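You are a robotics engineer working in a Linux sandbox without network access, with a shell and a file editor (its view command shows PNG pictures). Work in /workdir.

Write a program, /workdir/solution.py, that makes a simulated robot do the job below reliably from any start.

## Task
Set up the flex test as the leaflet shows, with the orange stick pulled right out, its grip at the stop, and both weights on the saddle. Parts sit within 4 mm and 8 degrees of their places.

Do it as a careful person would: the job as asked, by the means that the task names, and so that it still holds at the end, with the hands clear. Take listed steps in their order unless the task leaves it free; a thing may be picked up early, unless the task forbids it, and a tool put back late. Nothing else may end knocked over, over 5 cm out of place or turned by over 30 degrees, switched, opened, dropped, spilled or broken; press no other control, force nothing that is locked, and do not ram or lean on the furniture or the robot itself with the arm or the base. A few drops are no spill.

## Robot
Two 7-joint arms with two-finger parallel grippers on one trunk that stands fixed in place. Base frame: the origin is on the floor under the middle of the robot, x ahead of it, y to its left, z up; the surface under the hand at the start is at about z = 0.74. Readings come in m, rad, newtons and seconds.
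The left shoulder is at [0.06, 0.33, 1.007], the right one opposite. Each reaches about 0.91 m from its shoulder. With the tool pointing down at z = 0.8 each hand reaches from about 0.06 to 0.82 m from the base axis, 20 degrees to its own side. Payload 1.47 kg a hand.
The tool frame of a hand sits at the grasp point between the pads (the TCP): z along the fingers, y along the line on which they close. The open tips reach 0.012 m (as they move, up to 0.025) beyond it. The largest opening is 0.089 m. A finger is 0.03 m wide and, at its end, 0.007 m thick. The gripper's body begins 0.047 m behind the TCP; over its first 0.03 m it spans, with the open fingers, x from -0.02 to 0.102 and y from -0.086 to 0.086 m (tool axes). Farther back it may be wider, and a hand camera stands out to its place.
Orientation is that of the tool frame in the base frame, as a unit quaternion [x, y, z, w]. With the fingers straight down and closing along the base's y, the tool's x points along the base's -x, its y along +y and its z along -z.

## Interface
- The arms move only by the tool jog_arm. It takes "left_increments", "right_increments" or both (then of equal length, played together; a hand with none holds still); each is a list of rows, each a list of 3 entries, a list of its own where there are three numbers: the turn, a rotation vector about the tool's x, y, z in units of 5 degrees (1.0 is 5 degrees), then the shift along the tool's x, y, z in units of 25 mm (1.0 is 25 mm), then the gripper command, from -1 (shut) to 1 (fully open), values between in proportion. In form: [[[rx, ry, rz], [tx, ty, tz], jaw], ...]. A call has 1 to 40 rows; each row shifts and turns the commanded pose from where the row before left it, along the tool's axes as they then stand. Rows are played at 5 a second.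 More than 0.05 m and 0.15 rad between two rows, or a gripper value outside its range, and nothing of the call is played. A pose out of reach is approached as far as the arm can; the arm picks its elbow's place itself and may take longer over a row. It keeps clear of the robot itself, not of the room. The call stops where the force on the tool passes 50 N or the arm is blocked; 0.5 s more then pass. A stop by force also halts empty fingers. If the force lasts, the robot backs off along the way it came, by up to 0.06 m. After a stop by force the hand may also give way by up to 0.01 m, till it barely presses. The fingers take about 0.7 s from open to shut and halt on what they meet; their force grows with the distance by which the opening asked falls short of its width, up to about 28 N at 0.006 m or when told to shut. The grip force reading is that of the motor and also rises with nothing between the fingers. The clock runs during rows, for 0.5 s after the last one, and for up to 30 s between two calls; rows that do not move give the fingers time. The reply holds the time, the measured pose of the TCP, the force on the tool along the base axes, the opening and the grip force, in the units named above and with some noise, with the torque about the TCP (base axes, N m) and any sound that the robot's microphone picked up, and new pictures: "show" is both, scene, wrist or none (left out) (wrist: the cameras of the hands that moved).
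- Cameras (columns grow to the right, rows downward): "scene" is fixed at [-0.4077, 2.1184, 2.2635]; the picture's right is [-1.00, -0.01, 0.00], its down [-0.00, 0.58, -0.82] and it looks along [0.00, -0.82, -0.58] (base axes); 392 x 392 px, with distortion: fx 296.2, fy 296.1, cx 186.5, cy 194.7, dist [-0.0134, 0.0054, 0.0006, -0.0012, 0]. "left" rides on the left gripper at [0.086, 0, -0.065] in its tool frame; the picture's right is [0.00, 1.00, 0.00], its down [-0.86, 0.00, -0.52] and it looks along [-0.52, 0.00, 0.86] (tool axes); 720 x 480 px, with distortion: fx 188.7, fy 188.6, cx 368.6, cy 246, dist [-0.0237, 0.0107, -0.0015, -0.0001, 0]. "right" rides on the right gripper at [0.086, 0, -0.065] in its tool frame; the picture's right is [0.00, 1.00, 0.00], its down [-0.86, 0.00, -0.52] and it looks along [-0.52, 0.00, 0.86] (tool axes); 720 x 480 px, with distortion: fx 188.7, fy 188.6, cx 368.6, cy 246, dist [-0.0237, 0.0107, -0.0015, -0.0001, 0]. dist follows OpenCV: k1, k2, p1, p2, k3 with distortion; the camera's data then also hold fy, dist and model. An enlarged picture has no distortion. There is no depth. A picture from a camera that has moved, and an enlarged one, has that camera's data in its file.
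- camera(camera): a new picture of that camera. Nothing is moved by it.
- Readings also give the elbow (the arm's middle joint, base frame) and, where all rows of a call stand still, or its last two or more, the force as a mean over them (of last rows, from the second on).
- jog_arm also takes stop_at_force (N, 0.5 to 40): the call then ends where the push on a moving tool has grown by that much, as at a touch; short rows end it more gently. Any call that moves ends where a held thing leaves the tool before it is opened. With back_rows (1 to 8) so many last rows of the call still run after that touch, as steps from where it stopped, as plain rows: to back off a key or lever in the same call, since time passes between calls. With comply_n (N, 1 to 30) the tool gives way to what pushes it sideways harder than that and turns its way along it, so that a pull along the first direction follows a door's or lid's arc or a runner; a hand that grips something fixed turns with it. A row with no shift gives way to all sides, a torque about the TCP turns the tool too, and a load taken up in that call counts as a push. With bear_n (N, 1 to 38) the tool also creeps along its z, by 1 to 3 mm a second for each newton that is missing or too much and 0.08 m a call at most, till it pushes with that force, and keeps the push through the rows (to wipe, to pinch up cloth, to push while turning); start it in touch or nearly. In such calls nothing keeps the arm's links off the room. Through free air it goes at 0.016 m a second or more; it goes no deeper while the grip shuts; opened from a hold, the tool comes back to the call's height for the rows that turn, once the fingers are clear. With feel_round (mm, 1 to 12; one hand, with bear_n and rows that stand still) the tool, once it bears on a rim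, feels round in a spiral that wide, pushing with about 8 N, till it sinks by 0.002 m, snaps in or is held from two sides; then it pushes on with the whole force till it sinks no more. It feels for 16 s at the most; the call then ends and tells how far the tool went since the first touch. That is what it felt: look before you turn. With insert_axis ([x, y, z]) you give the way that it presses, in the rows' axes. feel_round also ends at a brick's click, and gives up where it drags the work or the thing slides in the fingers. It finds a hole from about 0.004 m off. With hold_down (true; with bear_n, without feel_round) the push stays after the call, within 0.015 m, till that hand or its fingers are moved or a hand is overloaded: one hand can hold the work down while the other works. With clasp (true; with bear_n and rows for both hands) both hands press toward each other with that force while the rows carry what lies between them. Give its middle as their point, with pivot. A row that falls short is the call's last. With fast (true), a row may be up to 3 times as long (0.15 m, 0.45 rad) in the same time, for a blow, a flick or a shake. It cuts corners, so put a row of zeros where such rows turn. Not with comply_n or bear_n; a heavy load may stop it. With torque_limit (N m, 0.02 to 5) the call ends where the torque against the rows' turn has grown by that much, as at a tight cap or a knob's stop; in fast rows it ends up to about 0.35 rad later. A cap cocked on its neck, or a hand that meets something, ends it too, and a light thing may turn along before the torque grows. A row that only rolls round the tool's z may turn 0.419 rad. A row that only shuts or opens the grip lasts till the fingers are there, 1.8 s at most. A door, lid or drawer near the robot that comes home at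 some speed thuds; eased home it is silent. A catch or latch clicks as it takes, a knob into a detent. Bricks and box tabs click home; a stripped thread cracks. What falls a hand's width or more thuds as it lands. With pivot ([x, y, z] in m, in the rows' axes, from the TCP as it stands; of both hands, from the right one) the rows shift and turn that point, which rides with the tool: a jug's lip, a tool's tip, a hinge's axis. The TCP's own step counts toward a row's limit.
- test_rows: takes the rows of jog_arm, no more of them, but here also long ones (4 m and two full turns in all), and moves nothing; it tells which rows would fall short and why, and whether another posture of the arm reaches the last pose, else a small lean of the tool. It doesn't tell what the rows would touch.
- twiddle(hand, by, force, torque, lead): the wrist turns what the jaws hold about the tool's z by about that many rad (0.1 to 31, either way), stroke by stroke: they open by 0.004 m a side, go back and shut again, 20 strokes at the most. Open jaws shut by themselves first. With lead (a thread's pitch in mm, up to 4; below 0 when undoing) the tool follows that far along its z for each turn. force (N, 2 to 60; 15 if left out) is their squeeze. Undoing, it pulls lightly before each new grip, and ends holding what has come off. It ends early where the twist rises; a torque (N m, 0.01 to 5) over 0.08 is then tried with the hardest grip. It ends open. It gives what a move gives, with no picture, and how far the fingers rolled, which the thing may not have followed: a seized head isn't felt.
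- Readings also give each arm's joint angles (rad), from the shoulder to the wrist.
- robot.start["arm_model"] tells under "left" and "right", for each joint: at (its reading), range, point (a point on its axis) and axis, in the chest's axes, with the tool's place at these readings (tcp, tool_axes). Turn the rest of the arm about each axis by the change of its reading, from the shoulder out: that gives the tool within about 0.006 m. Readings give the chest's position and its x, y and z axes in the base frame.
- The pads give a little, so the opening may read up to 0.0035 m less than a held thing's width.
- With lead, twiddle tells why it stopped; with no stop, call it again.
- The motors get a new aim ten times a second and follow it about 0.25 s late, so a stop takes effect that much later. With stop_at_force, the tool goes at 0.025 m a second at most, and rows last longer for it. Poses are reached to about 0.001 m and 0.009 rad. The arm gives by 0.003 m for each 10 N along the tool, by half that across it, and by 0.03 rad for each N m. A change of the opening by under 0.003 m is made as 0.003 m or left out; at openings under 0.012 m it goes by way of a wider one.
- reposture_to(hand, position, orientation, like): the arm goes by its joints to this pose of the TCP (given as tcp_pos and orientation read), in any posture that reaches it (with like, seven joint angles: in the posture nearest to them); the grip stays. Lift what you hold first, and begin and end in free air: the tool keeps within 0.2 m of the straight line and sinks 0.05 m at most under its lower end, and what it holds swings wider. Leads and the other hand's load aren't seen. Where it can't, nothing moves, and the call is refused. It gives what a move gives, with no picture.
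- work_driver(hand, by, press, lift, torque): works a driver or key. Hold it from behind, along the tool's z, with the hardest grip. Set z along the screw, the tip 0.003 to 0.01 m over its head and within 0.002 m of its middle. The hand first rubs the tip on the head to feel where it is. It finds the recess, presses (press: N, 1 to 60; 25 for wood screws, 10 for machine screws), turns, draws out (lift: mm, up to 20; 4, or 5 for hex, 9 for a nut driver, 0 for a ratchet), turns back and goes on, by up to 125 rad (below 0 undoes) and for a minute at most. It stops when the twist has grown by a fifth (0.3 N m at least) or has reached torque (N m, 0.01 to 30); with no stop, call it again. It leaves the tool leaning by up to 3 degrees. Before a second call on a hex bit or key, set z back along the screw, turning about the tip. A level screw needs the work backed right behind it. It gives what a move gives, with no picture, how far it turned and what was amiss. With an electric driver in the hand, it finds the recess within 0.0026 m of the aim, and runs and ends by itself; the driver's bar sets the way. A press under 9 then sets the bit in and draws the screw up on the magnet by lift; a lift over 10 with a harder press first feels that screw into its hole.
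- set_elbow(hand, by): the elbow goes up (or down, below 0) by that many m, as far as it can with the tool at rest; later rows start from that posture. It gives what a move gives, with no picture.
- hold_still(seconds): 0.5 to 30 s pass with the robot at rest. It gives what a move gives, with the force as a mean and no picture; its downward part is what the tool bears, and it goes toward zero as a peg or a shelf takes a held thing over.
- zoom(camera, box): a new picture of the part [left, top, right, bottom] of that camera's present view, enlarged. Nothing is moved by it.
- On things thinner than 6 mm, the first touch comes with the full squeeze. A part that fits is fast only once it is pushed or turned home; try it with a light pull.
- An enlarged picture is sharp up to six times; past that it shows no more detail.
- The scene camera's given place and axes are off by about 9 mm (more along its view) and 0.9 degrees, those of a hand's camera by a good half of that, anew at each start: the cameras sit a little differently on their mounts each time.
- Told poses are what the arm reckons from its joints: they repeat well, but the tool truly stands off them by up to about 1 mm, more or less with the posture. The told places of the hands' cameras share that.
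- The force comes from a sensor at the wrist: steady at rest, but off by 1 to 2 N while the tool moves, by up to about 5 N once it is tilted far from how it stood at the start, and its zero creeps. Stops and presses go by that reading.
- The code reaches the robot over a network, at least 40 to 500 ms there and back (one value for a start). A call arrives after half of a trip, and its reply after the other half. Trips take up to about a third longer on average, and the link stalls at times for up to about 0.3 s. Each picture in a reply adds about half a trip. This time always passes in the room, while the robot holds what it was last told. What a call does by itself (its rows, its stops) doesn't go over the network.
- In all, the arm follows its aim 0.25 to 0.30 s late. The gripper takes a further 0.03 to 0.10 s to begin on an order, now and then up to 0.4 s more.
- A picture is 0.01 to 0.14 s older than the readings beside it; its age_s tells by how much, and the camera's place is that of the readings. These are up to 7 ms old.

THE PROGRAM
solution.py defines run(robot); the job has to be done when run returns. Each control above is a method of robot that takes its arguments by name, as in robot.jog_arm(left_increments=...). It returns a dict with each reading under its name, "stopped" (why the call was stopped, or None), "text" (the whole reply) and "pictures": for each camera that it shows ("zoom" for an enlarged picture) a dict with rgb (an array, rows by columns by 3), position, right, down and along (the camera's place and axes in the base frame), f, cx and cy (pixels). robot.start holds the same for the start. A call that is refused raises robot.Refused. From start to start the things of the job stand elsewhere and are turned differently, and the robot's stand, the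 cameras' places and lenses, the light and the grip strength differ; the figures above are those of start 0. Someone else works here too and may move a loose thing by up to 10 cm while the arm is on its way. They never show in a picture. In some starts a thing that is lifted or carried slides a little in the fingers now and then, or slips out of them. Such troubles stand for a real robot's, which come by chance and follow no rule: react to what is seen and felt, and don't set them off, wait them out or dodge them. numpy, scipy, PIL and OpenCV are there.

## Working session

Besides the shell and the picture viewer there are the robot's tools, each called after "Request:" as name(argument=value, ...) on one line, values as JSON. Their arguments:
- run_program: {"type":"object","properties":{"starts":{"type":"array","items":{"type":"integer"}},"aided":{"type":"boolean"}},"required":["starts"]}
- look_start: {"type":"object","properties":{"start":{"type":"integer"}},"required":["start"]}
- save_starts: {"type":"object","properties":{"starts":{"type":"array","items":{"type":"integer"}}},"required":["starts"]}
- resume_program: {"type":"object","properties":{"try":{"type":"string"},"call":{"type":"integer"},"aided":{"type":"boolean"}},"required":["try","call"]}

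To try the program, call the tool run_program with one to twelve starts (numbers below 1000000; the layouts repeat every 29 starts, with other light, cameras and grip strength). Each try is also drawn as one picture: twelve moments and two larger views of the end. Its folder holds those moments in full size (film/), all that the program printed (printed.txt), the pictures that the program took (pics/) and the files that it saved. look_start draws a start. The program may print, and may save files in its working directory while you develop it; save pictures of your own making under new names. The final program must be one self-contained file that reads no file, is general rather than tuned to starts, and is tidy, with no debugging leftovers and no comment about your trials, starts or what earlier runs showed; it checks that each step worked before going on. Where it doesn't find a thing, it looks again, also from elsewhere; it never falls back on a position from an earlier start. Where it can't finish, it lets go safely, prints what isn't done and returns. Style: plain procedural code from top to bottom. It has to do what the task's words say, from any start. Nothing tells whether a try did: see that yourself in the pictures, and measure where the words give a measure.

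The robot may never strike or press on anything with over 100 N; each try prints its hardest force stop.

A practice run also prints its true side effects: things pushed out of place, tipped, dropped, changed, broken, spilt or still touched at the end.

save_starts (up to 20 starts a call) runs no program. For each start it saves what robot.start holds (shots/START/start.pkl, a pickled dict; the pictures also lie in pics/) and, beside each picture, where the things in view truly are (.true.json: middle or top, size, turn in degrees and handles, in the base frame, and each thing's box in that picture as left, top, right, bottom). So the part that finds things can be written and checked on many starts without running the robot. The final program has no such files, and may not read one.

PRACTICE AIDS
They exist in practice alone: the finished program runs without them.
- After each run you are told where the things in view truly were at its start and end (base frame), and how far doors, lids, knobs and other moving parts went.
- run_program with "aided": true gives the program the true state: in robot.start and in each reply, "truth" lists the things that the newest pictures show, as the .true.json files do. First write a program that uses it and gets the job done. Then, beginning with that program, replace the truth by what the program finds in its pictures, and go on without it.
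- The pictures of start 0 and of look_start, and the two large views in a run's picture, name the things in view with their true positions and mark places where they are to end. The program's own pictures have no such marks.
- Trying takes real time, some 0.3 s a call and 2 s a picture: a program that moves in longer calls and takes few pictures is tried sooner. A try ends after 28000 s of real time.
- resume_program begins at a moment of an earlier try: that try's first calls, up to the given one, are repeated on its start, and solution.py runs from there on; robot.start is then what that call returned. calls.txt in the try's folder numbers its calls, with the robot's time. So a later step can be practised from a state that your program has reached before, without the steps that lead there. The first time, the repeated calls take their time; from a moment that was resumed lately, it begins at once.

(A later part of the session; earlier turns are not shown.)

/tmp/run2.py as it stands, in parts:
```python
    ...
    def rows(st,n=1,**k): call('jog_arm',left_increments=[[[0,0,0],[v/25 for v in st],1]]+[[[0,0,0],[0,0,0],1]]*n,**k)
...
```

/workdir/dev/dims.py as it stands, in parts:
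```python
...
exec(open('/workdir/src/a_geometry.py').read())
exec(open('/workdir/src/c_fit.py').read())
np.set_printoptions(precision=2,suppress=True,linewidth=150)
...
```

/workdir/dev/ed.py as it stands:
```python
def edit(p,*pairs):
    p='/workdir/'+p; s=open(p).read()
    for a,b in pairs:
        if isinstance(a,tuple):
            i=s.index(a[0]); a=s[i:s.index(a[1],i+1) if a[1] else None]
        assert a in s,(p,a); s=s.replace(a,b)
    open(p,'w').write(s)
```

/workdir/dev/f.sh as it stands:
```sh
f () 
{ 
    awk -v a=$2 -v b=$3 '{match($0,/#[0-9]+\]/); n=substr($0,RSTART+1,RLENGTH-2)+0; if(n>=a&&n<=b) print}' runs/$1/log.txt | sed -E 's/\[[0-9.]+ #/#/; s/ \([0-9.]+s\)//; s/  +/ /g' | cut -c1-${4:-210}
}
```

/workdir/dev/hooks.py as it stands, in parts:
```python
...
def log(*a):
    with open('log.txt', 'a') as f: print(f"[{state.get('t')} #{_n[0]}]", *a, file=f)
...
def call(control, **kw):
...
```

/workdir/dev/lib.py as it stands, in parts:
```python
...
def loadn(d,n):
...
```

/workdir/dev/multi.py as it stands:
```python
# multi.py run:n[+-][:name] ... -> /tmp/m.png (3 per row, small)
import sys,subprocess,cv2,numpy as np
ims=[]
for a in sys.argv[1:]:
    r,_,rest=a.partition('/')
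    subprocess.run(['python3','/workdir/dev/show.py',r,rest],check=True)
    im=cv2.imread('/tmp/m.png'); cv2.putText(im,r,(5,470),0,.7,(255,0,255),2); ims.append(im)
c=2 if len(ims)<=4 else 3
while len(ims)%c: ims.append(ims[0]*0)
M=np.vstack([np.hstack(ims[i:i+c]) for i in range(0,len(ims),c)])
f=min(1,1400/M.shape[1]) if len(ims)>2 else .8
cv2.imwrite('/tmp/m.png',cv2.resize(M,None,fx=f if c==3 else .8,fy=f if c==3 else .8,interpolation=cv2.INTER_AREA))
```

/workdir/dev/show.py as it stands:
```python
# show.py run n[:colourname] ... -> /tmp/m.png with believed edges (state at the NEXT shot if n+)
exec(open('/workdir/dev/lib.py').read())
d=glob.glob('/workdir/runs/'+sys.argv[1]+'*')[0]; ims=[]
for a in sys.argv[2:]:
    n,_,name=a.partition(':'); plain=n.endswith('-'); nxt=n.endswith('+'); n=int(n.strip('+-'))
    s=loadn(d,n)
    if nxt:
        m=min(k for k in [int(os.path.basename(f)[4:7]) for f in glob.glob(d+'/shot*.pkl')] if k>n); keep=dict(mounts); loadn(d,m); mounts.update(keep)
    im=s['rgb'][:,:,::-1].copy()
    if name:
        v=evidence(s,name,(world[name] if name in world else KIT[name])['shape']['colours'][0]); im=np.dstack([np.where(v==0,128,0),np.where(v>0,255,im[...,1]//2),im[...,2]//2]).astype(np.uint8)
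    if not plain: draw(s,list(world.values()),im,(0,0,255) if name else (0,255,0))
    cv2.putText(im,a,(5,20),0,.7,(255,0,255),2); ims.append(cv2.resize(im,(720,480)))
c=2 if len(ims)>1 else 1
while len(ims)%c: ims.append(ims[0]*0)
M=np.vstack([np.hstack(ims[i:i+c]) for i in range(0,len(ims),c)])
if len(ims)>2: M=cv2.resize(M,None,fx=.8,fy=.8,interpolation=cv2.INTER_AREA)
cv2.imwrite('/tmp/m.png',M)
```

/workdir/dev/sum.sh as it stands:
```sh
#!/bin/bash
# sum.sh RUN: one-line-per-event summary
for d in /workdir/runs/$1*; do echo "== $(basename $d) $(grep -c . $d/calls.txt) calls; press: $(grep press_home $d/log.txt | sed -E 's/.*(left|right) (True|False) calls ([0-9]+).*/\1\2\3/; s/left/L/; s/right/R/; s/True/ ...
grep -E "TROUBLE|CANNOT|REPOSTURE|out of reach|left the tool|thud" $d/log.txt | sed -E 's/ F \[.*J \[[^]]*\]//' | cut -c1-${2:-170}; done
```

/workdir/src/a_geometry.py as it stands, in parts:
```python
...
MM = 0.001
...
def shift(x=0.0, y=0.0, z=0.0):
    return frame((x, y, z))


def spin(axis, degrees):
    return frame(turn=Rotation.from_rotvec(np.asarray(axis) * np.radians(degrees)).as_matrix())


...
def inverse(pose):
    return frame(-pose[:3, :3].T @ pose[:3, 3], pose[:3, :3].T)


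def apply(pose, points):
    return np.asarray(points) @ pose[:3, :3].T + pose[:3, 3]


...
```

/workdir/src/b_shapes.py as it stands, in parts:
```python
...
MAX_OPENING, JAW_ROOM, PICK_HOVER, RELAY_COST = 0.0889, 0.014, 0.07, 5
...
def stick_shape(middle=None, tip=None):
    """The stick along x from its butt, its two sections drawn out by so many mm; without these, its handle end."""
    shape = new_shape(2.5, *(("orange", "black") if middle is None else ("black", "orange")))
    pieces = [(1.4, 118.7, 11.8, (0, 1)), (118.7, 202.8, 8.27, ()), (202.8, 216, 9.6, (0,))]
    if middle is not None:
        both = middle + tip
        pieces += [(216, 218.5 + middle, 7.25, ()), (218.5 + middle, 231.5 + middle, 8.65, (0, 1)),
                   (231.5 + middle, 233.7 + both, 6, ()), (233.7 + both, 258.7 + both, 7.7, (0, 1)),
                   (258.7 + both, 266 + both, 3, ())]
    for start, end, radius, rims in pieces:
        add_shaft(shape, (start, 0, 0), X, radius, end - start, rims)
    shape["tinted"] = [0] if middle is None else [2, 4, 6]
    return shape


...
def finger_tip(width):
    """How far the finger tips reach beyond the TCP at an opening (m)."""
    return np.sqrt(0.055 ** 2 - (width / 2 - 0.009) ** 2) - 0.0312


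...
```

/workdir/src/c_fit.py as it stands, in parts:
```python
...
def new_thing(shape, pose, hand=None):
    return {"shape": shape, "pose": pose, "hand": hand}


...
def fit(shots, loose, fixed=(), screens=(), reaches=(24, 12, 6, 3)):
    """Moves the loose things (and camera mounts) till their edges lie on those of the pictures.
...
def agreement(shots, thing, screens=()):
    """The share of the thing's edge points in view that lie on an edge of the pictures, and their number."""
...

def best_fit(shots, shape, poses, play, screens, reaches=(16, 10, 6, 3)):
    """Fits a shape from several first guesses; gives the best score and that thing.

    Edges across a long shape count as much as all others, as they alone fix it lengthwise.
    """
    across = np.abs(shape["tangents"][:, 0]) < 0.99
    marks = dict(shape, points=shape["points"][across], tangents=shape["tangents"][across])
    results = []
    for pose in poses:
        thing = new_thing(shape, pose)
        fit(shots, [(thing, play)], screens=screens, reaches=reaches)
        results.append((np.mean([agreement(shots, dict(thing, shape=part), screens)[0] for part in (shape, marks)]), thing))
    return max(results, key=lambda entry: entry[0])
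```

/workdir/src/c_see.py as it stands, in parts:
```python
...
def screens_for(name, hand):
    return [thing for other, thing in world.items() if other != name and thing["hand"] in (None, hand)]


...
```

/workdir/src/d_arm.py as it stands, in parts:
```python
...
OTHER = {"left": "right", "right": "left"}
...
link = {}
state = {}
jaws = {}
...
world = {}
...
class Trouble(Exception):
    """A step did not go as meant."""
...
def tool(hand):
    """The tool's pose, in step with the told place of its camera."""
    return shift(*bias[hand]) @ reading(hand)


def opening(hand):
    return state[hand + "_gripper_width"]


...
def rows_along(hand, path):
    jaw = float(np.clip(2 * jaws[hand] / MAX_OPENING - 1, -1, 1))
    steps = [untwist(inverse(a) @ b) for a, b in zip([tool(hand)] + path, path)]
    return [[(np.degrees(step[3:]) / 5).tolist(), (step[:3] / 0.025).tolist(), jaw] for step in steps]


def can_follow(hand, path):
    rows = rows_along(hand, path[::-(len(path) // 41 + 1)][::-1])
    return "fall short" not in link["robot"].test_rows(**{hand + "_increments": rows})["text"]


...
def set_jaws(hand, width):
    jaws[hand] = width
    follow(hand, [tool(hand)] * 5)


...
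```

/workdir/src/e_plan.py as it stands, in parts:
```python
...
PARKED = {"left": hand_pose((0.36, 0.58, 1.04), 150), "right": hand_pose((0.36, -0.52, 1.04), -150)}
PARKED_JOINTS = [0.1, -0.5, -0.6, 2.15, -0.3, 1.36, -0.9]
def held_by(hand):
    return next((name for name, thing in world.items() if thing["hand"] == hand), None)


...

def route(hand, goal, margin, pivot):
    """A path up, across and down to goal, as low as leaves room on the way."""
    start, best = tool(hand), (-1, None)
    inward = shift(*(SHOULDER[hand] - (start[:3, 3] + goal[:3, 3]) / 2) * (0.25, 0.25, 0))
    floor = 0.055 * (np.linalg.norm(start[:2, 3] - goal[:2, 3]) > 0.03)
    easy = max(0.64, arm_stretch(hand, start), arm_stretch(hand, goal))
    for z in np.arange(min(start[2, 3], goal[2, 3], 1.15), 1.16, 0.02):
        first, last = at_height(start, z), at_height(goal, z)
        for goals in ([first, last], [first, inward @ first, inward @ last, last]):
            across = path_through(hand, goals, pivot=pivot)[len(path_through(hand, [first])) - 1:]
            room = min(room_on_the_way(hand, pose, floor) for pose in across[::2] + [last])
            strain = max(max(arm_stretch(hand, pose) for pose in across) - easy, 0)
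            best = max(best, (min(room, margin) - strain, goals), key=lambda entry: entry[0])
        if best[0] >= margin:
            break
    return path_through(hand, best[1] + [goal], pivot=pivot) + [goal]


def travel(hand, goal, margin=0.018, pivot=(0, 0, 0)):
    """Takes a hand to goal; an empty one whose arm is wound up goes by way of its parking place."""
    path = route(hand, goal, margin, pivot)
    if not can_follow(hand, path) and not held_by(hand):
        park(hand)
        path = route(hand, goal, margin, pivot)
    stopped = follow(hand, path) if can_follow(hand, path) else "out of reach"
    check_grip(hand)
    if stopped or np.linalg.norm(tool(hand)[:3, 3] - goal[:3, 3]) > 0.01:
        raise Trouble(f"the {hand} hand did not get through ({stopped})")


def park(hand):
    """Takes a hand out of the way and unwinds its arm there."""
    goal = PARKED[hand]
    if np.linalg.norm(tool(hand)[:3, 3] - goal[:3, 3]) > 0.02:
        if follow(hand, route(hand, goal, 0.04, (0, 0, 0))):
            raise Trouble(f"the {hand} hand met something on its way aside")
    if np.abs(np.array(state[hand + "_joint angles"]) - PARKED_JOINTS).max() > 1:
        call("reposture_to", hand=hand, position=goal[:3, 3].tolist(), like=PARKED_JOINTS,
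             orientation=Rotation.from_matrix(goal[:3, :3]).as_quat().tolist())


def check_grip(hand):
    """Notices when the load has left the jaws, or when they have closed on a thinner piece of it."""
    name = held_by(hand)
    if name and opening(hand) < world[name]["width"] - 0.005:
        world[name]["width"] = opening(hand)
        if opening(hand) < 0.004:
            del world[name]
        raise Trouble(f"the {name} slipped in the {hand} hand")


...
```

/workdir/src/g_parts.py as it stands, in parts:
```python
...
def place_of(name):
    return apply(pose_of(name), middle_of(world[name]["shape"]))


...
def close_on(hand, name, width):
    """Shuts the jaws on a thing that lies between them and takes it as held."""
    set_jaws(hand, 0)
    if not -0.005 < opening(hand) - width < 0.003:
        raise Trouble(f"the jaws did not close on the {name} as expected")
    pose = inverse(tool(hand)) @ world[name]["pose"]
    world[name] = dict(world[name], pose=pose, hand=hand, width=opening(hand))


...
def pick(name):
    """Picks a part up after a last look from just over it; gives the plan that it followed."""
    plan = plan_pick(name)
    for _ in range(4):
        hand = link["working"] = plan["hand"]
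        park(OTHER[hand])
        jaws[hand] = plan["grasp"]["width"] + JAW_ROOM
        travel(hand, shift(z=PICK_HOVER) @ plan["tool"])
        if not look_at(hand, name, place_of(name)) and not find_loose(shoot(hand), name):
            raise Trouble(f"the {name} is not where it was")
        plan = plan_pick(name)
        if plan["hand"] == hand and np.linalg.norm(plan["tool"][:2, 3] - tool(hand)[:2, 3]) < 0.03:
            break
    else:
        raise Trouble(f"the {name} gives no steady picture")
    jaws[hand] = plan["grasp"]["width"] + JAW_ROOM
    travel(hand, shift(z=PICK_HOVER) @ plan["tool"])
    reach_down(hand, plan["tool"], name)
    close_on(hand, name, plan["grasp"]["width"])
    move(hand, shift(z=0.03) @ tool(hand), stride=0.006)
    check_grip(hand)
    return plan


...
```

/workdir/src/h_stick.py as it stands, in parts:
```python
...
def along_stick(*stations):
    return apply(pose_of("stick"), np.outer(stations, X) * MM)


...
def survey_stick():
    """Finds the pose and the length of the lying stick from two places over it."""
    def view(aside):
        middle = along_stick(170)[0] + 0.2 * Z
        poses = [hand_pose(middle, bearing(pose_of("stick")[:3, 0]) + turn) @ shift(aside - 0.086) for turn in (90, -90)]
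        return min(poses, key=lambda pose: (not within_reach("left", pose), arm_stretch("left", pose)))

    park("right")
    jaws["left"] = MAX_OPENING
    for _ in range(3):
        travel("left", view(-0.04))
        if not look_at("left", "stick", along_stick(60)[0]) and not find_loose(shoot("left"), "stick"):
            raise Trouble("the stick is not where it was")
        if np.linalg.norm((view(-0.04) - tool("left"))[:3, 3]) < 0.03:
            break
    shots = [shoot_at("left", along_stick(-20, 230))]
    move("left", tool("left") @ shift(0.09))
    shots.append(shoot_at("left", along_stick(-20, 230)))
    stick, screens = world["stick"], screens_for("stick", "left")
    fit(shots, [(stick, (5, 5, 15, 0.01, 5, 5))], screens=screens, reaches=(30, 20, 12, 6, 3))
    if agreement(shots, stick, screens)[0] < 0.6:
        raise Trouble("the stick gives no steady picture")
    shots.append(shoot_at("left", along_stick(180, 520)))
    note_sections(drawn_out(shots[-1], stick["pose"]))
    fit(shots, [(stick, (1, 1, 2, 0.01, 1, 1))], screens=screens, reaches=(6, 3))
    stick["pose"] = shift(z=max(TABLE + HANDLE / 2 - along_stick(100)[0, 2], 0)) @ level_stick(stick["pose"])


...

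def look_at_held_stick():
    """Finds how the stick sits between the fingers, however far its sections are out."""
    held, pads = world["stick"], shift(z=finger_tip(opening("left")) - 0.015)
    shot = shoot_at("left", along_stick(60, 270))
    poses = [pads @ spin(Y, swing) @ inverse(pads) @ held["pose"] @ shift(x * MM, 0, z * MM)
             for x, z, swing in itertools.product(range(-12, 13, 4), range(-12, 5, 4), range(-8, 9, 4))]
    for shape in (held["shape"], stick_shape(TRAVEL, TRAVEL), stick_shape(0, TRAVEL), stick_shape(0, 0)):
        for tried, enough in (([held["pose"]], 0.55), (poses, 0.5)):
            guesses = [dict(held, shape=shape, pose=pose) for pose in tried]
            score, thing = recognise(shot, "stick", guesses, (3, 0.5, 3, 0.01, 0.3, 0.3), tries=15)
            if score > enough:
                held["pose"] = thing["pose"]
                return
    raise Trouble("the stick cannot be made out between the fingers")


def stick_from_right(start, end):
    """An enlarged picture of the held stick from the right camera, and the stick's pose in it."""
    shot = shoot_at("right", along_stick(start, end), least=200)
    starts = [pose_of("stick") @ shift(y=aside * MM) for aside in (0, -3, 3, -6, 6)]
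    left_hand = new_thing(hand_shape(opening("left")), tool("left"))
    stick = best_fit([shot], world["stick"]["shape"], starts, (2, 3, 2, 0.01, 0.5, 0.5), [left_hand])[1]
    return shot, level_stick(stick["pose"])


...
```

```bash
cd /workdir && python3 dev/multi.py 024_start3/142- 024_start3/142 024_start6/175- 024_start6/175; grep -n "test_rows" runs/024_start27/calls.txt | head -12 | cut -c1-120; sed -n 112,128p runs/024_start27/calls.txt | cut -c1-120; . dev/f.sh; f 024_start6 160 186 | grep -v recognise
```

```text
13:13 13.0 s test_rows
14:14 13.1 s test_rows
19:19 18.4 s test_rows
20:20 18.4 s test_rows
31:31 28.9 s test_rows
32:32 29.0 s test_rows
35:35 35.7 s test_rows
36:36 35.8 s test_rows
43:43 48.1 s test_rows
44:44 48.2 s test_rows
61:61 67.1 s test_rows
62:62 67.2 s test_rows
112 148.7 s jog_arm
113 148.8 s zoom
114 149.4 s zoom
115 151.2 s jog_arm
116 151.3 s zoom
117 151.4 s zoom
118 152.0 s test_rows
119 152.0 s test_rows
120 156.8 s jog_arm
121 162.0 s jog_arm
122 163.2 s jog_arm
123 165.0 s jog_arm
124 167.2 s jog_arm
125 167.4 s test_rows
126 167.5 s test_rows
127 167.8 s test_rows
128 167.8 s test_rows
#160] jog left 6 {} [0.2461, 0.1635, 0.9507] F [-0.2, 0.5, -0.1] J [ 19 -49 20 156 15 71 27] w 0.0887 0.0 
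#161] agreement agreement 0.89 462
#162] drawn_out [121.4 123.4] []
#162] survey_stick at [282.4 224. 751.7] yaw -90.0 tilt 1.0 | err [-0.6 -1. -0.3] tyaw -90.0 ttilt 11
#163] jog left 15 {} [0.2823, 0.1665, 0.8375] F [-0.3, 0.3, 0.1] J [ 35 -26 2 165 1 41 -54] w 0.0307 0.0 
#164] jog left 22 {'stop_at_force': 5} [0.282, 0.1677, 0.7716] F [-0.2, 0.5, 0.0] J [ 34 -11 3 168 -1 23 -53] w 0.0307 0.0 
#165] jog left 4 {'stop_at_force': 4} [0.2824, 0.1674, 0.7681] F [-0.2, 0.5, -0.1] J [ 34 -10 3 168 -1 22 -53] w 0.0307 0.1 
#166] jog left 5 {} [0.2824, 0.1676, 0.7675] F [-0.5, 0.9, 0.3] J [ 34 -10 3 168 -1 22 -51] w 0.0168 22.1 
#167] jog left 8 {} [0.2818, 0.1671, 0.8076] F [0.1, 0.7, -1.1] J [ 34 -20 3 167 0 34 -52] w 0.0165 21.9 
#168] jog left 19 {} [0.5807, 0.2941, 0.9021] F [-0.4, 0.6, -1.3] J [ 23 14 -20 112 5 55 -95] w 0.0165 21.9 
#169] look_at_held_stick grasp [170.19 0.57 26.76 0.53 -7.99 0.59] pitch -8.75 at [587.1 358.6 883.9] yaw -96.4 tilt 8.8 | err [ 0.1 6.6 -3.1] tyaw -96.0 ttilt 11
#171] best_fit score 0.93
#171] refit_bed at [573.2 229.4 794.8] yaw -96.1 tilt 0.3 | err [-0.8 0.4 -2.2] tyaw -96.0 ttilt 0
#172] jog left 11 {'stop_at_force': 5} [0.5799, 0.2893, 0.8571] F [0.0, 0.7, -1.2] J [ 18 18 -17 113 16 51 -104] w 0.0165 21.4 
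#173] jog left 2 {'stop_at_force': 5} [0.5814, 0.2885, 0.8568] F [0.0, 0.6, -1.2] J [ 18 19 -17 113 16 51 -104] w 0.0165 22.0 
#174] jog left 2 {'stop_at_force': 5} [0.5799, 0.2894, 0.8574] F [-0.1, 0.7, -1.2] J [ 19 18 -17 114 16 50 -104] w 0.0165 21.6 
#175] look_at_held_stick grasp [171.49 0.72 31.12 0.53 -8.01 0.63] pitch -1.23 at [585.6 352.4 826.7] yaw -95.8 tilt 1.2 | err [-0.4 7.4 -8.3] tyaw -95.0 ttilt 13
#177] best_fit score 0.95
#177] refit_bed at [573.1 229.3 794.9] yaw -96.2 tilt 0.3 | err [-0.9 0.3 -2.1] tyaw -96.0 ttilt 0
#178] jog left 4 {'stop_at_force': 5} [0.5809, 0.2873, 0.8438] F [-0.1, 0.9, -0.9] J [ 18 20 -17 114 17 49 -105] w 0.0165 22.2 
#179] jog left 25 {'stop_at_force': 5} [0.5805, 0.287, 0.821] F [0.1, 1.0, -0.3] J [ 18 22 -16 115 18 45 -105] w 0.0165 22.5 stopped in row 25 (left hand): TOUCH 
#180] jog left 2 {} [0.5809, 0.2875, 0.8241] F [0.0, 0.6, -0.9] J [ 18 22 -16 115 18 46 -106] w 0.0165 22.1 
#181] jog left 40 {'stop_at_force': 2.5} [0.5826, 0.305, 0.8254] F [0.2, -0.1, -0.7] J [ 16 22 -16 114 18 47 -107] w 0.0165 21.8 stopped in row 40 (left hand): TOUCH 
#182] jog left 9 {'stop_at_force': 3} [0.5827, 0.305, 0.8202] F [-0.3, 0.2, -0.1] J [ 16 22 -16 114 18 46 -107] w 0.0165 21.7 stopped in row 9 (left hand): TOUCH 
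#183] jog left 5 {} [0.5826, 0.305, 0.8202] F [-0.2, 0.6, 0.2] J [ 16 22 -16 114 18 46 -107] w 0.0307 0.1 
#184] jog left 10 {} [0.5823, 0.3053, 0.9201] F [-0.3, 0.8, 0.1] J [ 16 13 -17 109 12 59 -102] w 0.0307 0.0 
#185] jog left 15 {} [0.4564, 0.321, 0.9891] F [-0.1, 0.7, 0.2] J [ 16 -15 -14 128 -3 67 -2] w 0.0885 0.0 
#186] look_at left stick True at [586.6 358.7 800.4] yaw -95.8 tilt 0.9 | err [-1.4 -2.3 -1.6] tyaw -96.0 ttilt 12
```

View /tmp/m.png

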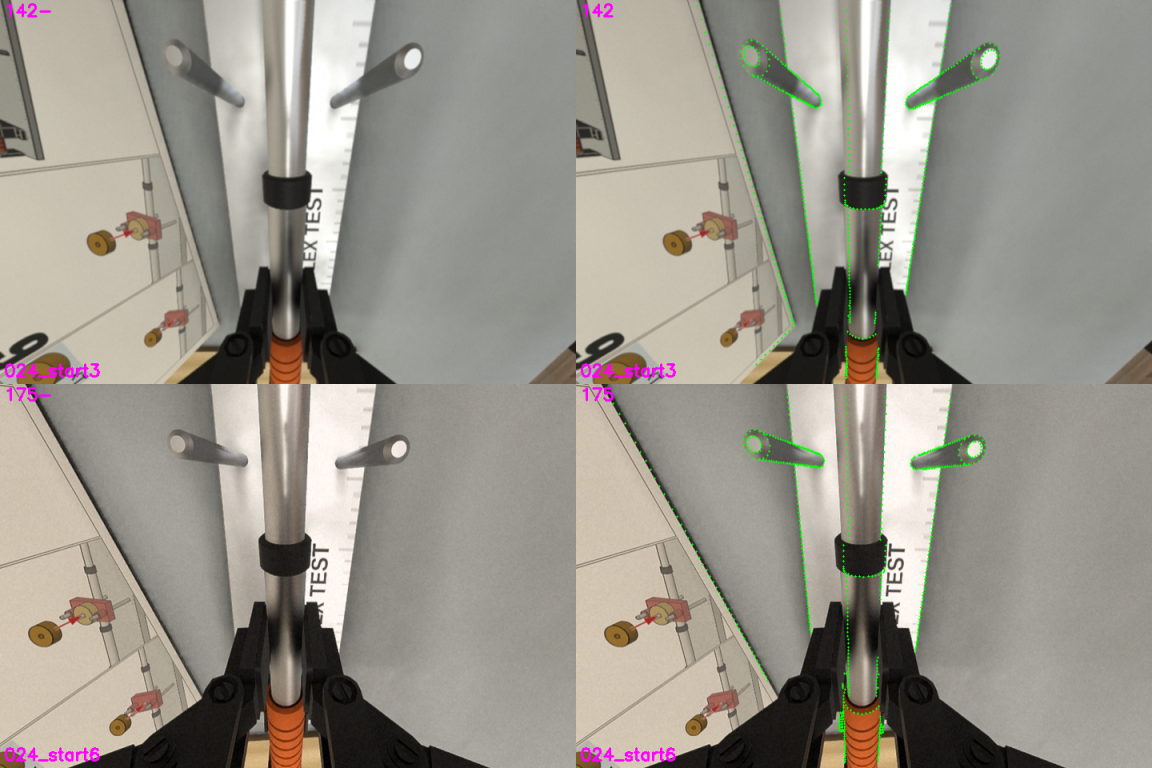

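```bash
cd /workdir && python3 - <<'EOF'
exec(open('/workdir/dev/ed.py').read())
edit('src/c_fit.py',(('def best_fit',None),'''def best_fit(shots, shape, poses, play, screens, reaches=(16, 10, 6, 3)):
    """Fits a shape from several guesses, favouring the first; gives the best score and that thing.

    Edges across a long shape count as much as all others, as they alone fix it lengthwise.
    """
    across = np.abs(shape["tangents"][:, 0]) < 0.99
    marks = dict(shape, points=shape["points"][across], tangents=shape["tangents"][across],
                 shafts=[shaft for shaft in shape["shafts"] if shaft[1][0] == 0])
    results = []
    for pose in poses:
        thing = new_thing(shape, pose)
        fit(shots, [(thing, play)], screens=screens, reaches=reaches)
        shares = [agreement(shots, dict(thing, shape=part), screens)[0] for part in (shape, marks)]
        results.append((np.mean(shares) + 0.04 * (not results), thing))
    return max(results, key=lambda entry: entry[0])
'''))
edit('src/b_shapes.py',('(202.8, 216, 9.6, (0,))]','(202.8, 216, 9.6, (0, 1) if middle else (0,))]'))
edit('src/h_stick.py',(('def look_at_held_stick','def stick_from_right'),'''def look_at_held_stick():
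    """Finds how the stick sits between the fingers, where it may have slid or swung."""
    held = world["stick"]
    shot = shoot_at("left", along_stick(60, 280))
    pads = shot["tool"] @ shift(z=finger_tip(opening("left")) - 0.01)
    for slides, sinks, swings in (((0, -6, 6, -12, 12), (0, -5), (0, -4, 4)),
                                  (range(-30, 31, 6), (0, -5, -10, 5), range(-12, 13, 4))):
        poses = [pads @ spin(Y, swing) @ inverse(pads) @ shot["tool"] @ held["pose"] @ shift(x * MM, 0, z * MM)
                 for x, z, swing in itertools.product(slides, sinks, swings)]
        score, stick = best_fit([shot], held["shape"], poses, (3, 0.5, 3, 0.01, 0.5, 0.3), screens_for("stick", "left"))
        if score > 0.75:
            break
    if score < 0.6:
        raise Trouble("the stick cannot be made out between the fingers")
    held["pose"] = inverse(shot["tool"]) @ stick["pose"]


'''))
EOF
cat > /tmp/h.py <<'EOF'
exec(open('/workdir/dev/lib.py').read())
import re
_bf=best_fit
def best_fit(*a,**k):
    r=_bf(*a,**k); link['sc']=r[0]; return r
rng=np.random.default_rng(0)
for d in sorted(glob.glob('/workdir/runs/024*'))[int(sys.argv[1])::2]:
    txt=open(d+'/log.txt').read(); out=[]
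    for m in list(re.finditer(r'#(\d+)\] (look_at_held_stick|TROUBLE in look_at_held_stick)',txt))[1:]:
        k=int(m[1]); s=loadn(d,k); held=world['stick']; P0=held['pose']; state['left_gripper_width']=s['width']
        shoot_at=lambda *a:s; along_stick=lambda *a:0
        tr=[t for t in s['truth'] if t['name']=='orange test stick'][0]
        res=[]; t0=time.time()
        for dx,dz,sw in ((0,0,0),(10,3,0),(-9,0,3),(0,6,-4)):
            held['pose']=P0@shift(.148)@spin(Y,sw)@shift(-.148+dx*MM,0,dz*MM)
            try: look_at_held_stick()
            except Trouble: res.append('X')
            P=s['tool']@held['pose']
            e=P[:3,:3].T@(apply(P,(.1085,0,0))-tr['centre'])*1e3
            res.append(f"{link['sc']:.2f}({e[0]:.0f},{e[2]:.0f},{np.degrees(np.arcsin(P[2,0])):.1f})")
        print(d[-7:],k,' '.join(res),f'{(time.time()-t0)/4:.1f}s',flush=True)
EOF
export OMP_NUM_THREADS=1 OPENBLAS_NUM_THREADS=1; python3 /tmp/h.py 0 > /tmp/h0 & python3 /tmp/h.py 1 > /tmp/h1; wait; cat /tmp/h0 /tmp/h1
```

```text
_start0 99 0.93(2,-4,-0.2) 0.91(1,4,-3.9) 0.92(1,-5,1.1) 0.89(2,-3,-0.2) 0.7s
_start0 104 0.94(2,-3,-1.1) 0.92(3,0,-4.7) 0.93(3,3,-7.4) 0.90(2,-3,-1.2) 0.7s
_start0 108 0.96(2,-0,-1.3) 0.95(2,-1,-1.2) 0.94(1,-1,-0.3) 0.95(1,-3,2.2) 0.7s
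start13 96 0.92(1,3,-3.4) 0.91(2,4,-3.6) 0.88(2,-5,1.2) 0.88(3,-4,0.1) 0.7s
start13 101 0.94(2,-4,-0.7) 0.91(2,-1,-4.4) 0.90(0,2,-3.4) 0.91(2,-4,-0.8) 0.7s
start13 105 0.92(3,-5,-1.1) 0.91(3,-5,-1.0) 0.91(3,-3,-3.7) 0.88(3,-5,-1.2) 0.7s
start21 108 0.94(2,-4,-0.1) 0.92(3,-0,-4.0) 0.93(3,-2,-2.6) 0.90(2,-4,-0.2) 0.7s
start21 114 0.94(2,-4,-1.1) 0.92(3,-0,-5.0) 0.93(3,-2,-3.6) 0.91(2,-4,-1.2) 0.7s
start21 118 0.95(3,-4,-0.7) 0.92(3,-4,-0.9) 0.92(3,-1,-3.6) 0.92(3,-3,-1.1) 0.7s
start27 143 0.92(1,-4,-0.2) 0.88(1,-4,-0.1) 0.90(1,-5,1.0) 0.88(1,-4,-0.2) 0.7s
start27 148 0.91(3,-4,-1.2) 0.89(3,-3,-1.2) 0.90(2,2,-4.1) 0.81(3,-4,2.3) 0.7s
start27 153 0.90(3,-2,-0.8) 0.88(2,4,-5.1) 0.92(2,3,-3.9) 0.82(3,0,2.5) 0.7s
_start6 95 0.95(3,-0,-3.9) 0.93(2,-4,-0.2) 0.95(3,-1,-2.9) 0.92(1,1,-0.5) 0.6s
_start6 100 0.97(3,-5,-1.0) 0.94(4,-1,-4.7) 0.95(4,-2,-3.5) 0.93(3,-4,-1.1) 0.6s
_start6 104 0.96(3,-6,-0.4) 0.93(4,-1,-4.3) 0.96(4,-3,-3.2) 0.93(3,-6,-0.4) 0.6s
_start6 169 0.90(3,-1,-0.9) 0.87(2,-3,-0.4) 0.90(2,-4,0.4) 0.91(4,-6,2.5) 0.7s
_start6 175 0.84(-1,-2,3.4) 0.84(-1,-2,3.2) 0.87(-0,-2,3.9) 0.84(-1,-1,3.1) 2.3s
start10 106 0.94(3,-3,-0.2) 0.90(3,-4,-0.1) 0.90(2,-4,0.8) 0.89(3,-3,-0.2) 0.7s
start10 111 0.96(2,-4,-1.0) 0.94(3,0,-4.7) 0.95(3,-1,-3.8) 0.92(2,-4,-1.0) 0.7s
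start10 115 1.00(3,0,-0.7) 0.96(3,-0,-0.5) 0.95(3,-2,0.6) 0.97(2,-2,2.8) 0.7s
start15 93 0.94(2,-4,0.0) 0.91(2,-3,-0.2) 0.92(2,-5,1.2) 0.92(2,-3,-0.1) 0.7s
start15 98 0.95(2,-4,-1.3) 0.93(3,-1,-4.9) 0.93(3,-2,-4.1) 0.92(2,-4,-1.3) 0.7s
start15 102 0.94(3,0,-0.8) 0.93(3,0,-1.0) 0.94(3,-1,0.4) 0.94(3,0,-0.9) 0.7s
start26 93 0.96(3,-5,0.3) 0.94(3,-5,0.4) 0.93(3,-2,-2.2) 0.93(3,-4,0.2) 0.7s
start26 98 0.96(3,-5,-1.6) 0.93(3,-1,-5.3) 0.93(3,-2,-4.4) 0.93(3,-5,-1.7) 0.7s
start26 102 0.97(2,-4,-1.0) 0.93(2,-4,-1.2) 0.94(3,-2,-3.5) 0.93(2,-4,-1.1) 0.7s
_start3 97 0.89(2,-4,-0.1) 0.86(1,4,-3.9) 0.85(2,-2,-2.7) 0.85(2,-4,-0.1) 0.7s
_start3 102 0.91(2,-4,-1.4) 0.90(3,-1,-5.1) 0.88(2,-2,-4.0) 0.88(2,-4,-1.4) 0.7s
_start3 137 0.87(2,-2,-1.3) 0.83(-1,-1,-5.4) 0.85(-0,-1,-4.1) 0.83(-1,-2,-1.2) 0.8s
_start3 142 0.84(-1,-1,-0.7) 0.80(-1,-1,-0.9) 0.81(-0,-1,0.3) 0.80(-0,-1,-1.0) 0.7s
_start3 182 0.87(2,-1,-1.0) 0.86(2,-0,-1.2) 0.81(2,-4,0.0) 0.85(2,0,-1.3) 0.8s
_start3 187 0.83(1,-5,3.5) 0.80(0,-6,3.5) 0.82(-1,-4,0.6) 0.80(1,-3,3.2) 0.7s
_start9 95 0.95(2,-4,-0.3) 0.91(2,-5,-0.2) 0.92(2,-6,1.0) 0.91(2,-4,-0.4) 0.7s
_start9 100 0.98(2,-4,-1.2) 0.95(2,-4,-1.1) 0.94(2,-5,-0.2) 0.96(2,-4,-1.3) 0.8s
_start9 105 0.94(3,-1,-5.0) 0.93(1,3,-5.2) 0.94(3,-2,-4.0) 0.91(1,0,-1.7) 0.7s
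```

```bash
cd /workdir && . dev/f.sh; f 024_start10 132 186 | grep -E "jog right [0-9]+ \{\}|plan_pick" | sed -E 's/F \[[^]]*\]//' | cut -c1-110; echo; f 024_start10 62 84 | grep -E "jog|height|press" | sed -E 's/J \[[^]]*\]//'| cut -c1-170; f 024_start0 44 66 | grep -E "jog.*(comply)|height|press|look_in" | sed -E 's/J \[[^]]*\]//'| cut -c1-170
```

```text
#132] plan_pick saddle right direct True cost 1.8 w 0.044 lean 12 yaw 142
#134] jog right 17 {} [0.7312, -0.174, 0.8468]  J [ 36 49 -31 73 17 55 46] w 0.0584 0.0 
#135] plan_pick saddle right direct True cost 1.8 w 0.044 lean 12 yaw 142
#136] jog right 4 {} [0.7319, -0.1734, 0.8458]  J [ 36 50 -31 73 17 55 46] w 0.0584 0.1 
#139] jog right 5 {} [0.7304, -0.1729, 0.7761]  J [ 35 55 -29 75 18 48 46] w 0.044 27.4 
#140] jog right 7 {} [0.7307, -0.1726, 0.8064]  J [ 35 52 -29 75 17 51 46] w 0.044 27.6 
#142] jog right 15 {} [0.5359, 0.2045, 0.9024]  J [ 62 55 -23 50 8 72 58] w 0.044 27.5 
#152] jog right 5 {} [0.5368, 0.2062, 0.8428]  J [ 62 57 -21 56 9 63 59] w 0.0584 0.0 
#153] jog right 9 {} [0.5369, 0.2057, 0.9278]  J [ 61 55 -21 45 8 76 59] w 0.0584 0.1 
#156] plan_pick first weight left direct True cost 0.6 w 0.044 lean 0 yaw 135
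#157] jog right 22 {} [0.3609, -0.5198, 1.0407]  J [ 42 -48 -51 125 -35 90 -28] w 0.0584 0.1 
#159] plan_pick first weight left direct True cost 0.6 w 0.044 lean 0 yaw 135
#180] plan_pick second weight right direct True cost 1.2 w 0.044 lean 12 yaw -90
#182] jog right 13 {} [0.5663, -0.2438, 0.8372]  J [ 120 -49 -105 116 -44 54 -55] w 0.0584 0.1 
#183] plan_pick second weight right direct True cost 1.2 w 0.044 lean 12 yaw -90
#184] jog right 4 {} [0.5669, -0.243, 0.8372]  J [ 120 -49 -105 116 -44 55 -54] w 0.0584 0.1 

#62] jog right 2 {'stop_at_force': 5} [0.5032, 0.0239, 0.8235] F [0.0, -0.2, -0.5]  w 0.026 28.2 
#64] jog right 3 {'stop_at_force': 5} [0.5044, 0.0236, 0.8159] F [0.0, -0.2, -0.4]  w 0.026 28.0 
#65] jog right 26 {'stop_at_force': 10, 'comply_n': 1.5} [0.5036, 0.0241, 0.8101] F [-0.2, -0.2, -0.7]  w 0.026 28.0 stopped in row 13 (right hand): TOUCH 
#66] height_over 14.6
#67] jog right 3 {} [0.5037, 0.0239, 0.8172] F [-0.1, -0.1, -0.7]  w 0.026 28.2 
#68] jog right 2 {'stop_at_force': 5} [0.5054, 0.0243, 0.8156] F [0.1, -0.2, -0.7]  w 0.026 27.6 
#69] jog right 26 {'stop_at_force': 10, 'comply_n': 1.5} [0.5062, 0.0254, 0.8123] F [0.0, -0.2, 1.1]  w 0.026 28.0 stopped in row 11 (right hand): TOUCH 
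#70] height_over 16.3
#71] jog right 2 {} [0.5065, 0.0252, 0.8161] F [0.0, -0.3, -0.6]  w 0.026 28.3 
#72] jog right 2 {'stop_at_force': 5} [0.5043, 0.025, 0.8173] F [-0.1, -0.3, -0.7]  w 0.026 27.3 
#73] jog right 26 {'stop_at_force': 10, 'comply_n': 1.5} [0.5039, 0.0245, 0.8108] F [-0.8, -1.0, 0.9]  w 0.026 28.0 stopped in row 12 (right hand): TOUCH 
#74] height_over 14.9
#75] jog right 3 {} [0.5048, 0.0252, 0.8164] F [-0.1, -0.3, -0.5]  w 0.026 27.8 
#76] jog right 2 {'stop_at_force': 5} [0.5026, 0.025, 0.8169] F [-0.1, -0.3, -0.6]  w 0.026 28.0 
#77] jog right 26 {'stop_at_force': 10, 'comply_n': 1.5} [0.5033, 0.0245, 0.7955] F [-0.4, -0.2, 0.7]  w 0.026 28.0 stopped in row 26 (right hand): TOUCH 
#78] height_over -0.5
#78] press_home tip rest right True calls 15 off(tool axes) [-0.59 -0.21 0.53 -0.1 -0.05 0.13] F [-0.4, -0.2, 0.7]
#79] jog right 5 {} [0.5033, 0.0245, 0.7955] F [-0.1, -0.2, 0.2]  w 0.04 0.1 
#80] jog right 6 {} [0.5031, 0.024, 0.853] F [0.0, -0.3, 0.0]  w 0.0405 0.1 
#84] jog right 18 {} [0.3616, -0.5206, 1.0387] F [-0.1, -0.2, 0.0]  w 0.04 0.0 
#44] look_in_hand grip rest grasp [ -0.15 1.66 40.13 -10.02 9.95 89.77] at [592.1 305.7 779.8] yaw 82.0 tilt 0.2 | err [ 0.1 0.7 -1.2] tyaw 82.0 ttilt 0
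#44] height_over 1.1
#44] press_home grip rest left True calls 3 off(tool axes) [ 0.38 -0.36 -1.06 -0.11 0.15 -0.1 ] F [0.1, -0.6, 1.1]
#58] look_in_hand tip rest grasp [-0.17 -0.21 36.57 -0.43 0.1 90.19] at [ 571.4 -275.4 800.9] yaw 88.0 tilt 0.3 | err [ 0.4 -0.4 -0.1] tyaw -92.0 ttilt 0
#60] look_in_hand tip rest grasp [-0.17 -0.27 36.6 -0.47 0.05 90.11] at [536.1 -80.9 821.4] yaw 82.1 tilt 0.2 | err [ 0.1 -0.9 -0.6] tyaw -98.0 ttilt 0
#64] look_in_hand tip rest grasp [-0.14 -0.31 36.63 -0.5 0.04 90.02] at [536.9 -83. 809.4] yaw 82.2 tilt 0.3 | err [-0.1 -1. -0.6] tyaw -98.0 ttilt 0
#66] jog right 26 {'stop_at_force': 10, 'comply_n': 1.5} [0.537, -0.0819, 0.8118] F [-0.4, -0.6, -0.8]  w 0.026 27.9 stopped in row 11 (right hand): TOUCH 
```

```bash
cd /workdir && python3 - <<'EOF'
exec(open('/workdir/dev/ed.py').read())
edit('src/h_stick.py',('(0, -5), (0, -4, 4)),','(0, -5), [0]),'),('(3, 0.5, 3, 0.01, 0.5, 0.3), screens_for','(3, 0.5, 3, 0.01, 0.3, 0.3), screens_for'))
edit('src/e_plan.py',
('def route(hand, goal, margin, pivot):','def route(hand, goal, margin, pivot=(0, 0, 0), lift=0):'),
('''for z in np.arange(min(start[2, 3], goal[2, 3], 1.15), 1.16, 0.02):''','''for z in np.arange(min(start[2, 3] + lift, goal[2, 3] + lift, 1.15), 1.16, 0.02):'''),
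(('def travel','def check_grip'),'''def travel(hand, goal, margin=0.018, pivot=(0, 0, 0)):
    """Takes a hand to goal, higher up where the arm needs it; an empty hand may unwind at its parking place first."""
    stopped = "out of reach"
    for lift, unwind in ((0, False), (0.07, False), (0.14, False), (0, True), (0.1, False)):
        if unwind and not held_by(hand):
            park(hand)
        path = route(hand, goal, margin, pivot, lift)
        if can_follow(hand, path):
            stopped = follow(hand, path)
            break
    check_grip(hand)
    if stopped or np.linalg.norm(tool(hand)[:3, 3] - goal[:3, 3]) > 0.01:
        raise Trouble(f"the {hand} hand did not get through ({stopped})")


def park(hand):
    """Takes a hand out of the way and unwinds its arm there."""
    goal = PARKED[hand]
    if np.linalg.norm(tool(hand)[:3, 3] - goal[:3, 3]) > 0.02:
        if follow(hand, route(hand, goal, 0.04)):
            raise Trouble(f"the {hand} hand met something on its way aside")
    if np.abs(np.array(state[hand + "_joint angles"]) - PARKED_JOINTS).max() > 0.5:
        call("reposture_to", hand=hand, position=goal[:3, 3].tolist(), like=PARKED_JOINTS,
             orientation=Rotation.from_matrix(goal[:3, :3]).as_quat().tolist())


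def unwind(hand):
    if np.abs(state[hand + "_joint angles"][0:3:2]).max() > 1.4:
        park(hand)


'''.replace('lift, unwind in','lift, afresh in').replace('if unwind and','if afresh and')),
('''        world[name]["width"] = opening(hand)
''','''        set_jaws(hand, 0)
        world[name]["width"] = opening(hand)
'''))
edit('src/g_parts.py',('''        park(OTHER[hand])
        jaws[hand] = plan''','''        park(OTHER[hand])
        unwind(hand)
        jaws[hand] = plan'''))
edit('src/h_stick.py',('''    park("right")
    jaws["left"] = MAX_OPENING''','''    park("right")
    unwind("left")
    jaws["left"] = MAX_OPENING'''))
edit('dev/f.sh',('cut','cut'))
open('/workdir/dev/fault.py','w').write('''
# ==== fault injection: each chosen thing leaves the fingers once, after a random carried distance
_rng=np.random.default_rng()
_FAULT={}
for _k,_len,_p in (('grip rest',.62,.45),('tip rest',.35,.45),('stick',1.0,.6),('saddle',.55,.45),('first weight',.5,.3),('second weight',.55,.4)):
    if _rng.random()<_p: _FAULT[_k]=_rng.uniform(.04,_len)
_follow=follow
def follow(hand,path,**options):
    name=held_by(hand)
    if name in _FAULT and not options:
        steps=np.cumsum([np.linalg.norm((b-a)[:3,3]) for a,b in zip([tool(hand)]+path,path)])
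        if steps[-1]>_FAULT[name] and jaws[hand]==0:
            i=int(np.searchsorted(steps,_FAULT.pop(name))); rows=rows_along(hand,path)[:i+2]
            for r in rows[i:]: r[2]=float(min(1,2*(opening(hand)+.008)/MAX_OPENING-1))
            rows+=[[[0,0,0],[0,0,0],rows[-1][2]]]*2
            for a in range(0,len(rows),40): call('jog_arm',**{hand+'_increments':rows[a:a+40]})
            call('jog_arm',**{hand+'_increments':[[[0,0,0],[0,0,0],-1.0]]*5})
            log('FAULT',name,'at',place_of(name)); print('FAULT',name,place_of(name).round(3))
            return 'the held thing left the tool'
        _FAULT[name]-=steps[-1]
    return _follow(hand,path,**options)
''')
EOF
sed -i 's/TROUBLE|CANNOT/FAULT|TROUBLE|CANNOT/' dev/sum.sh; ./build.sh dev/fault.py
```

```text
1801 solution.py
```

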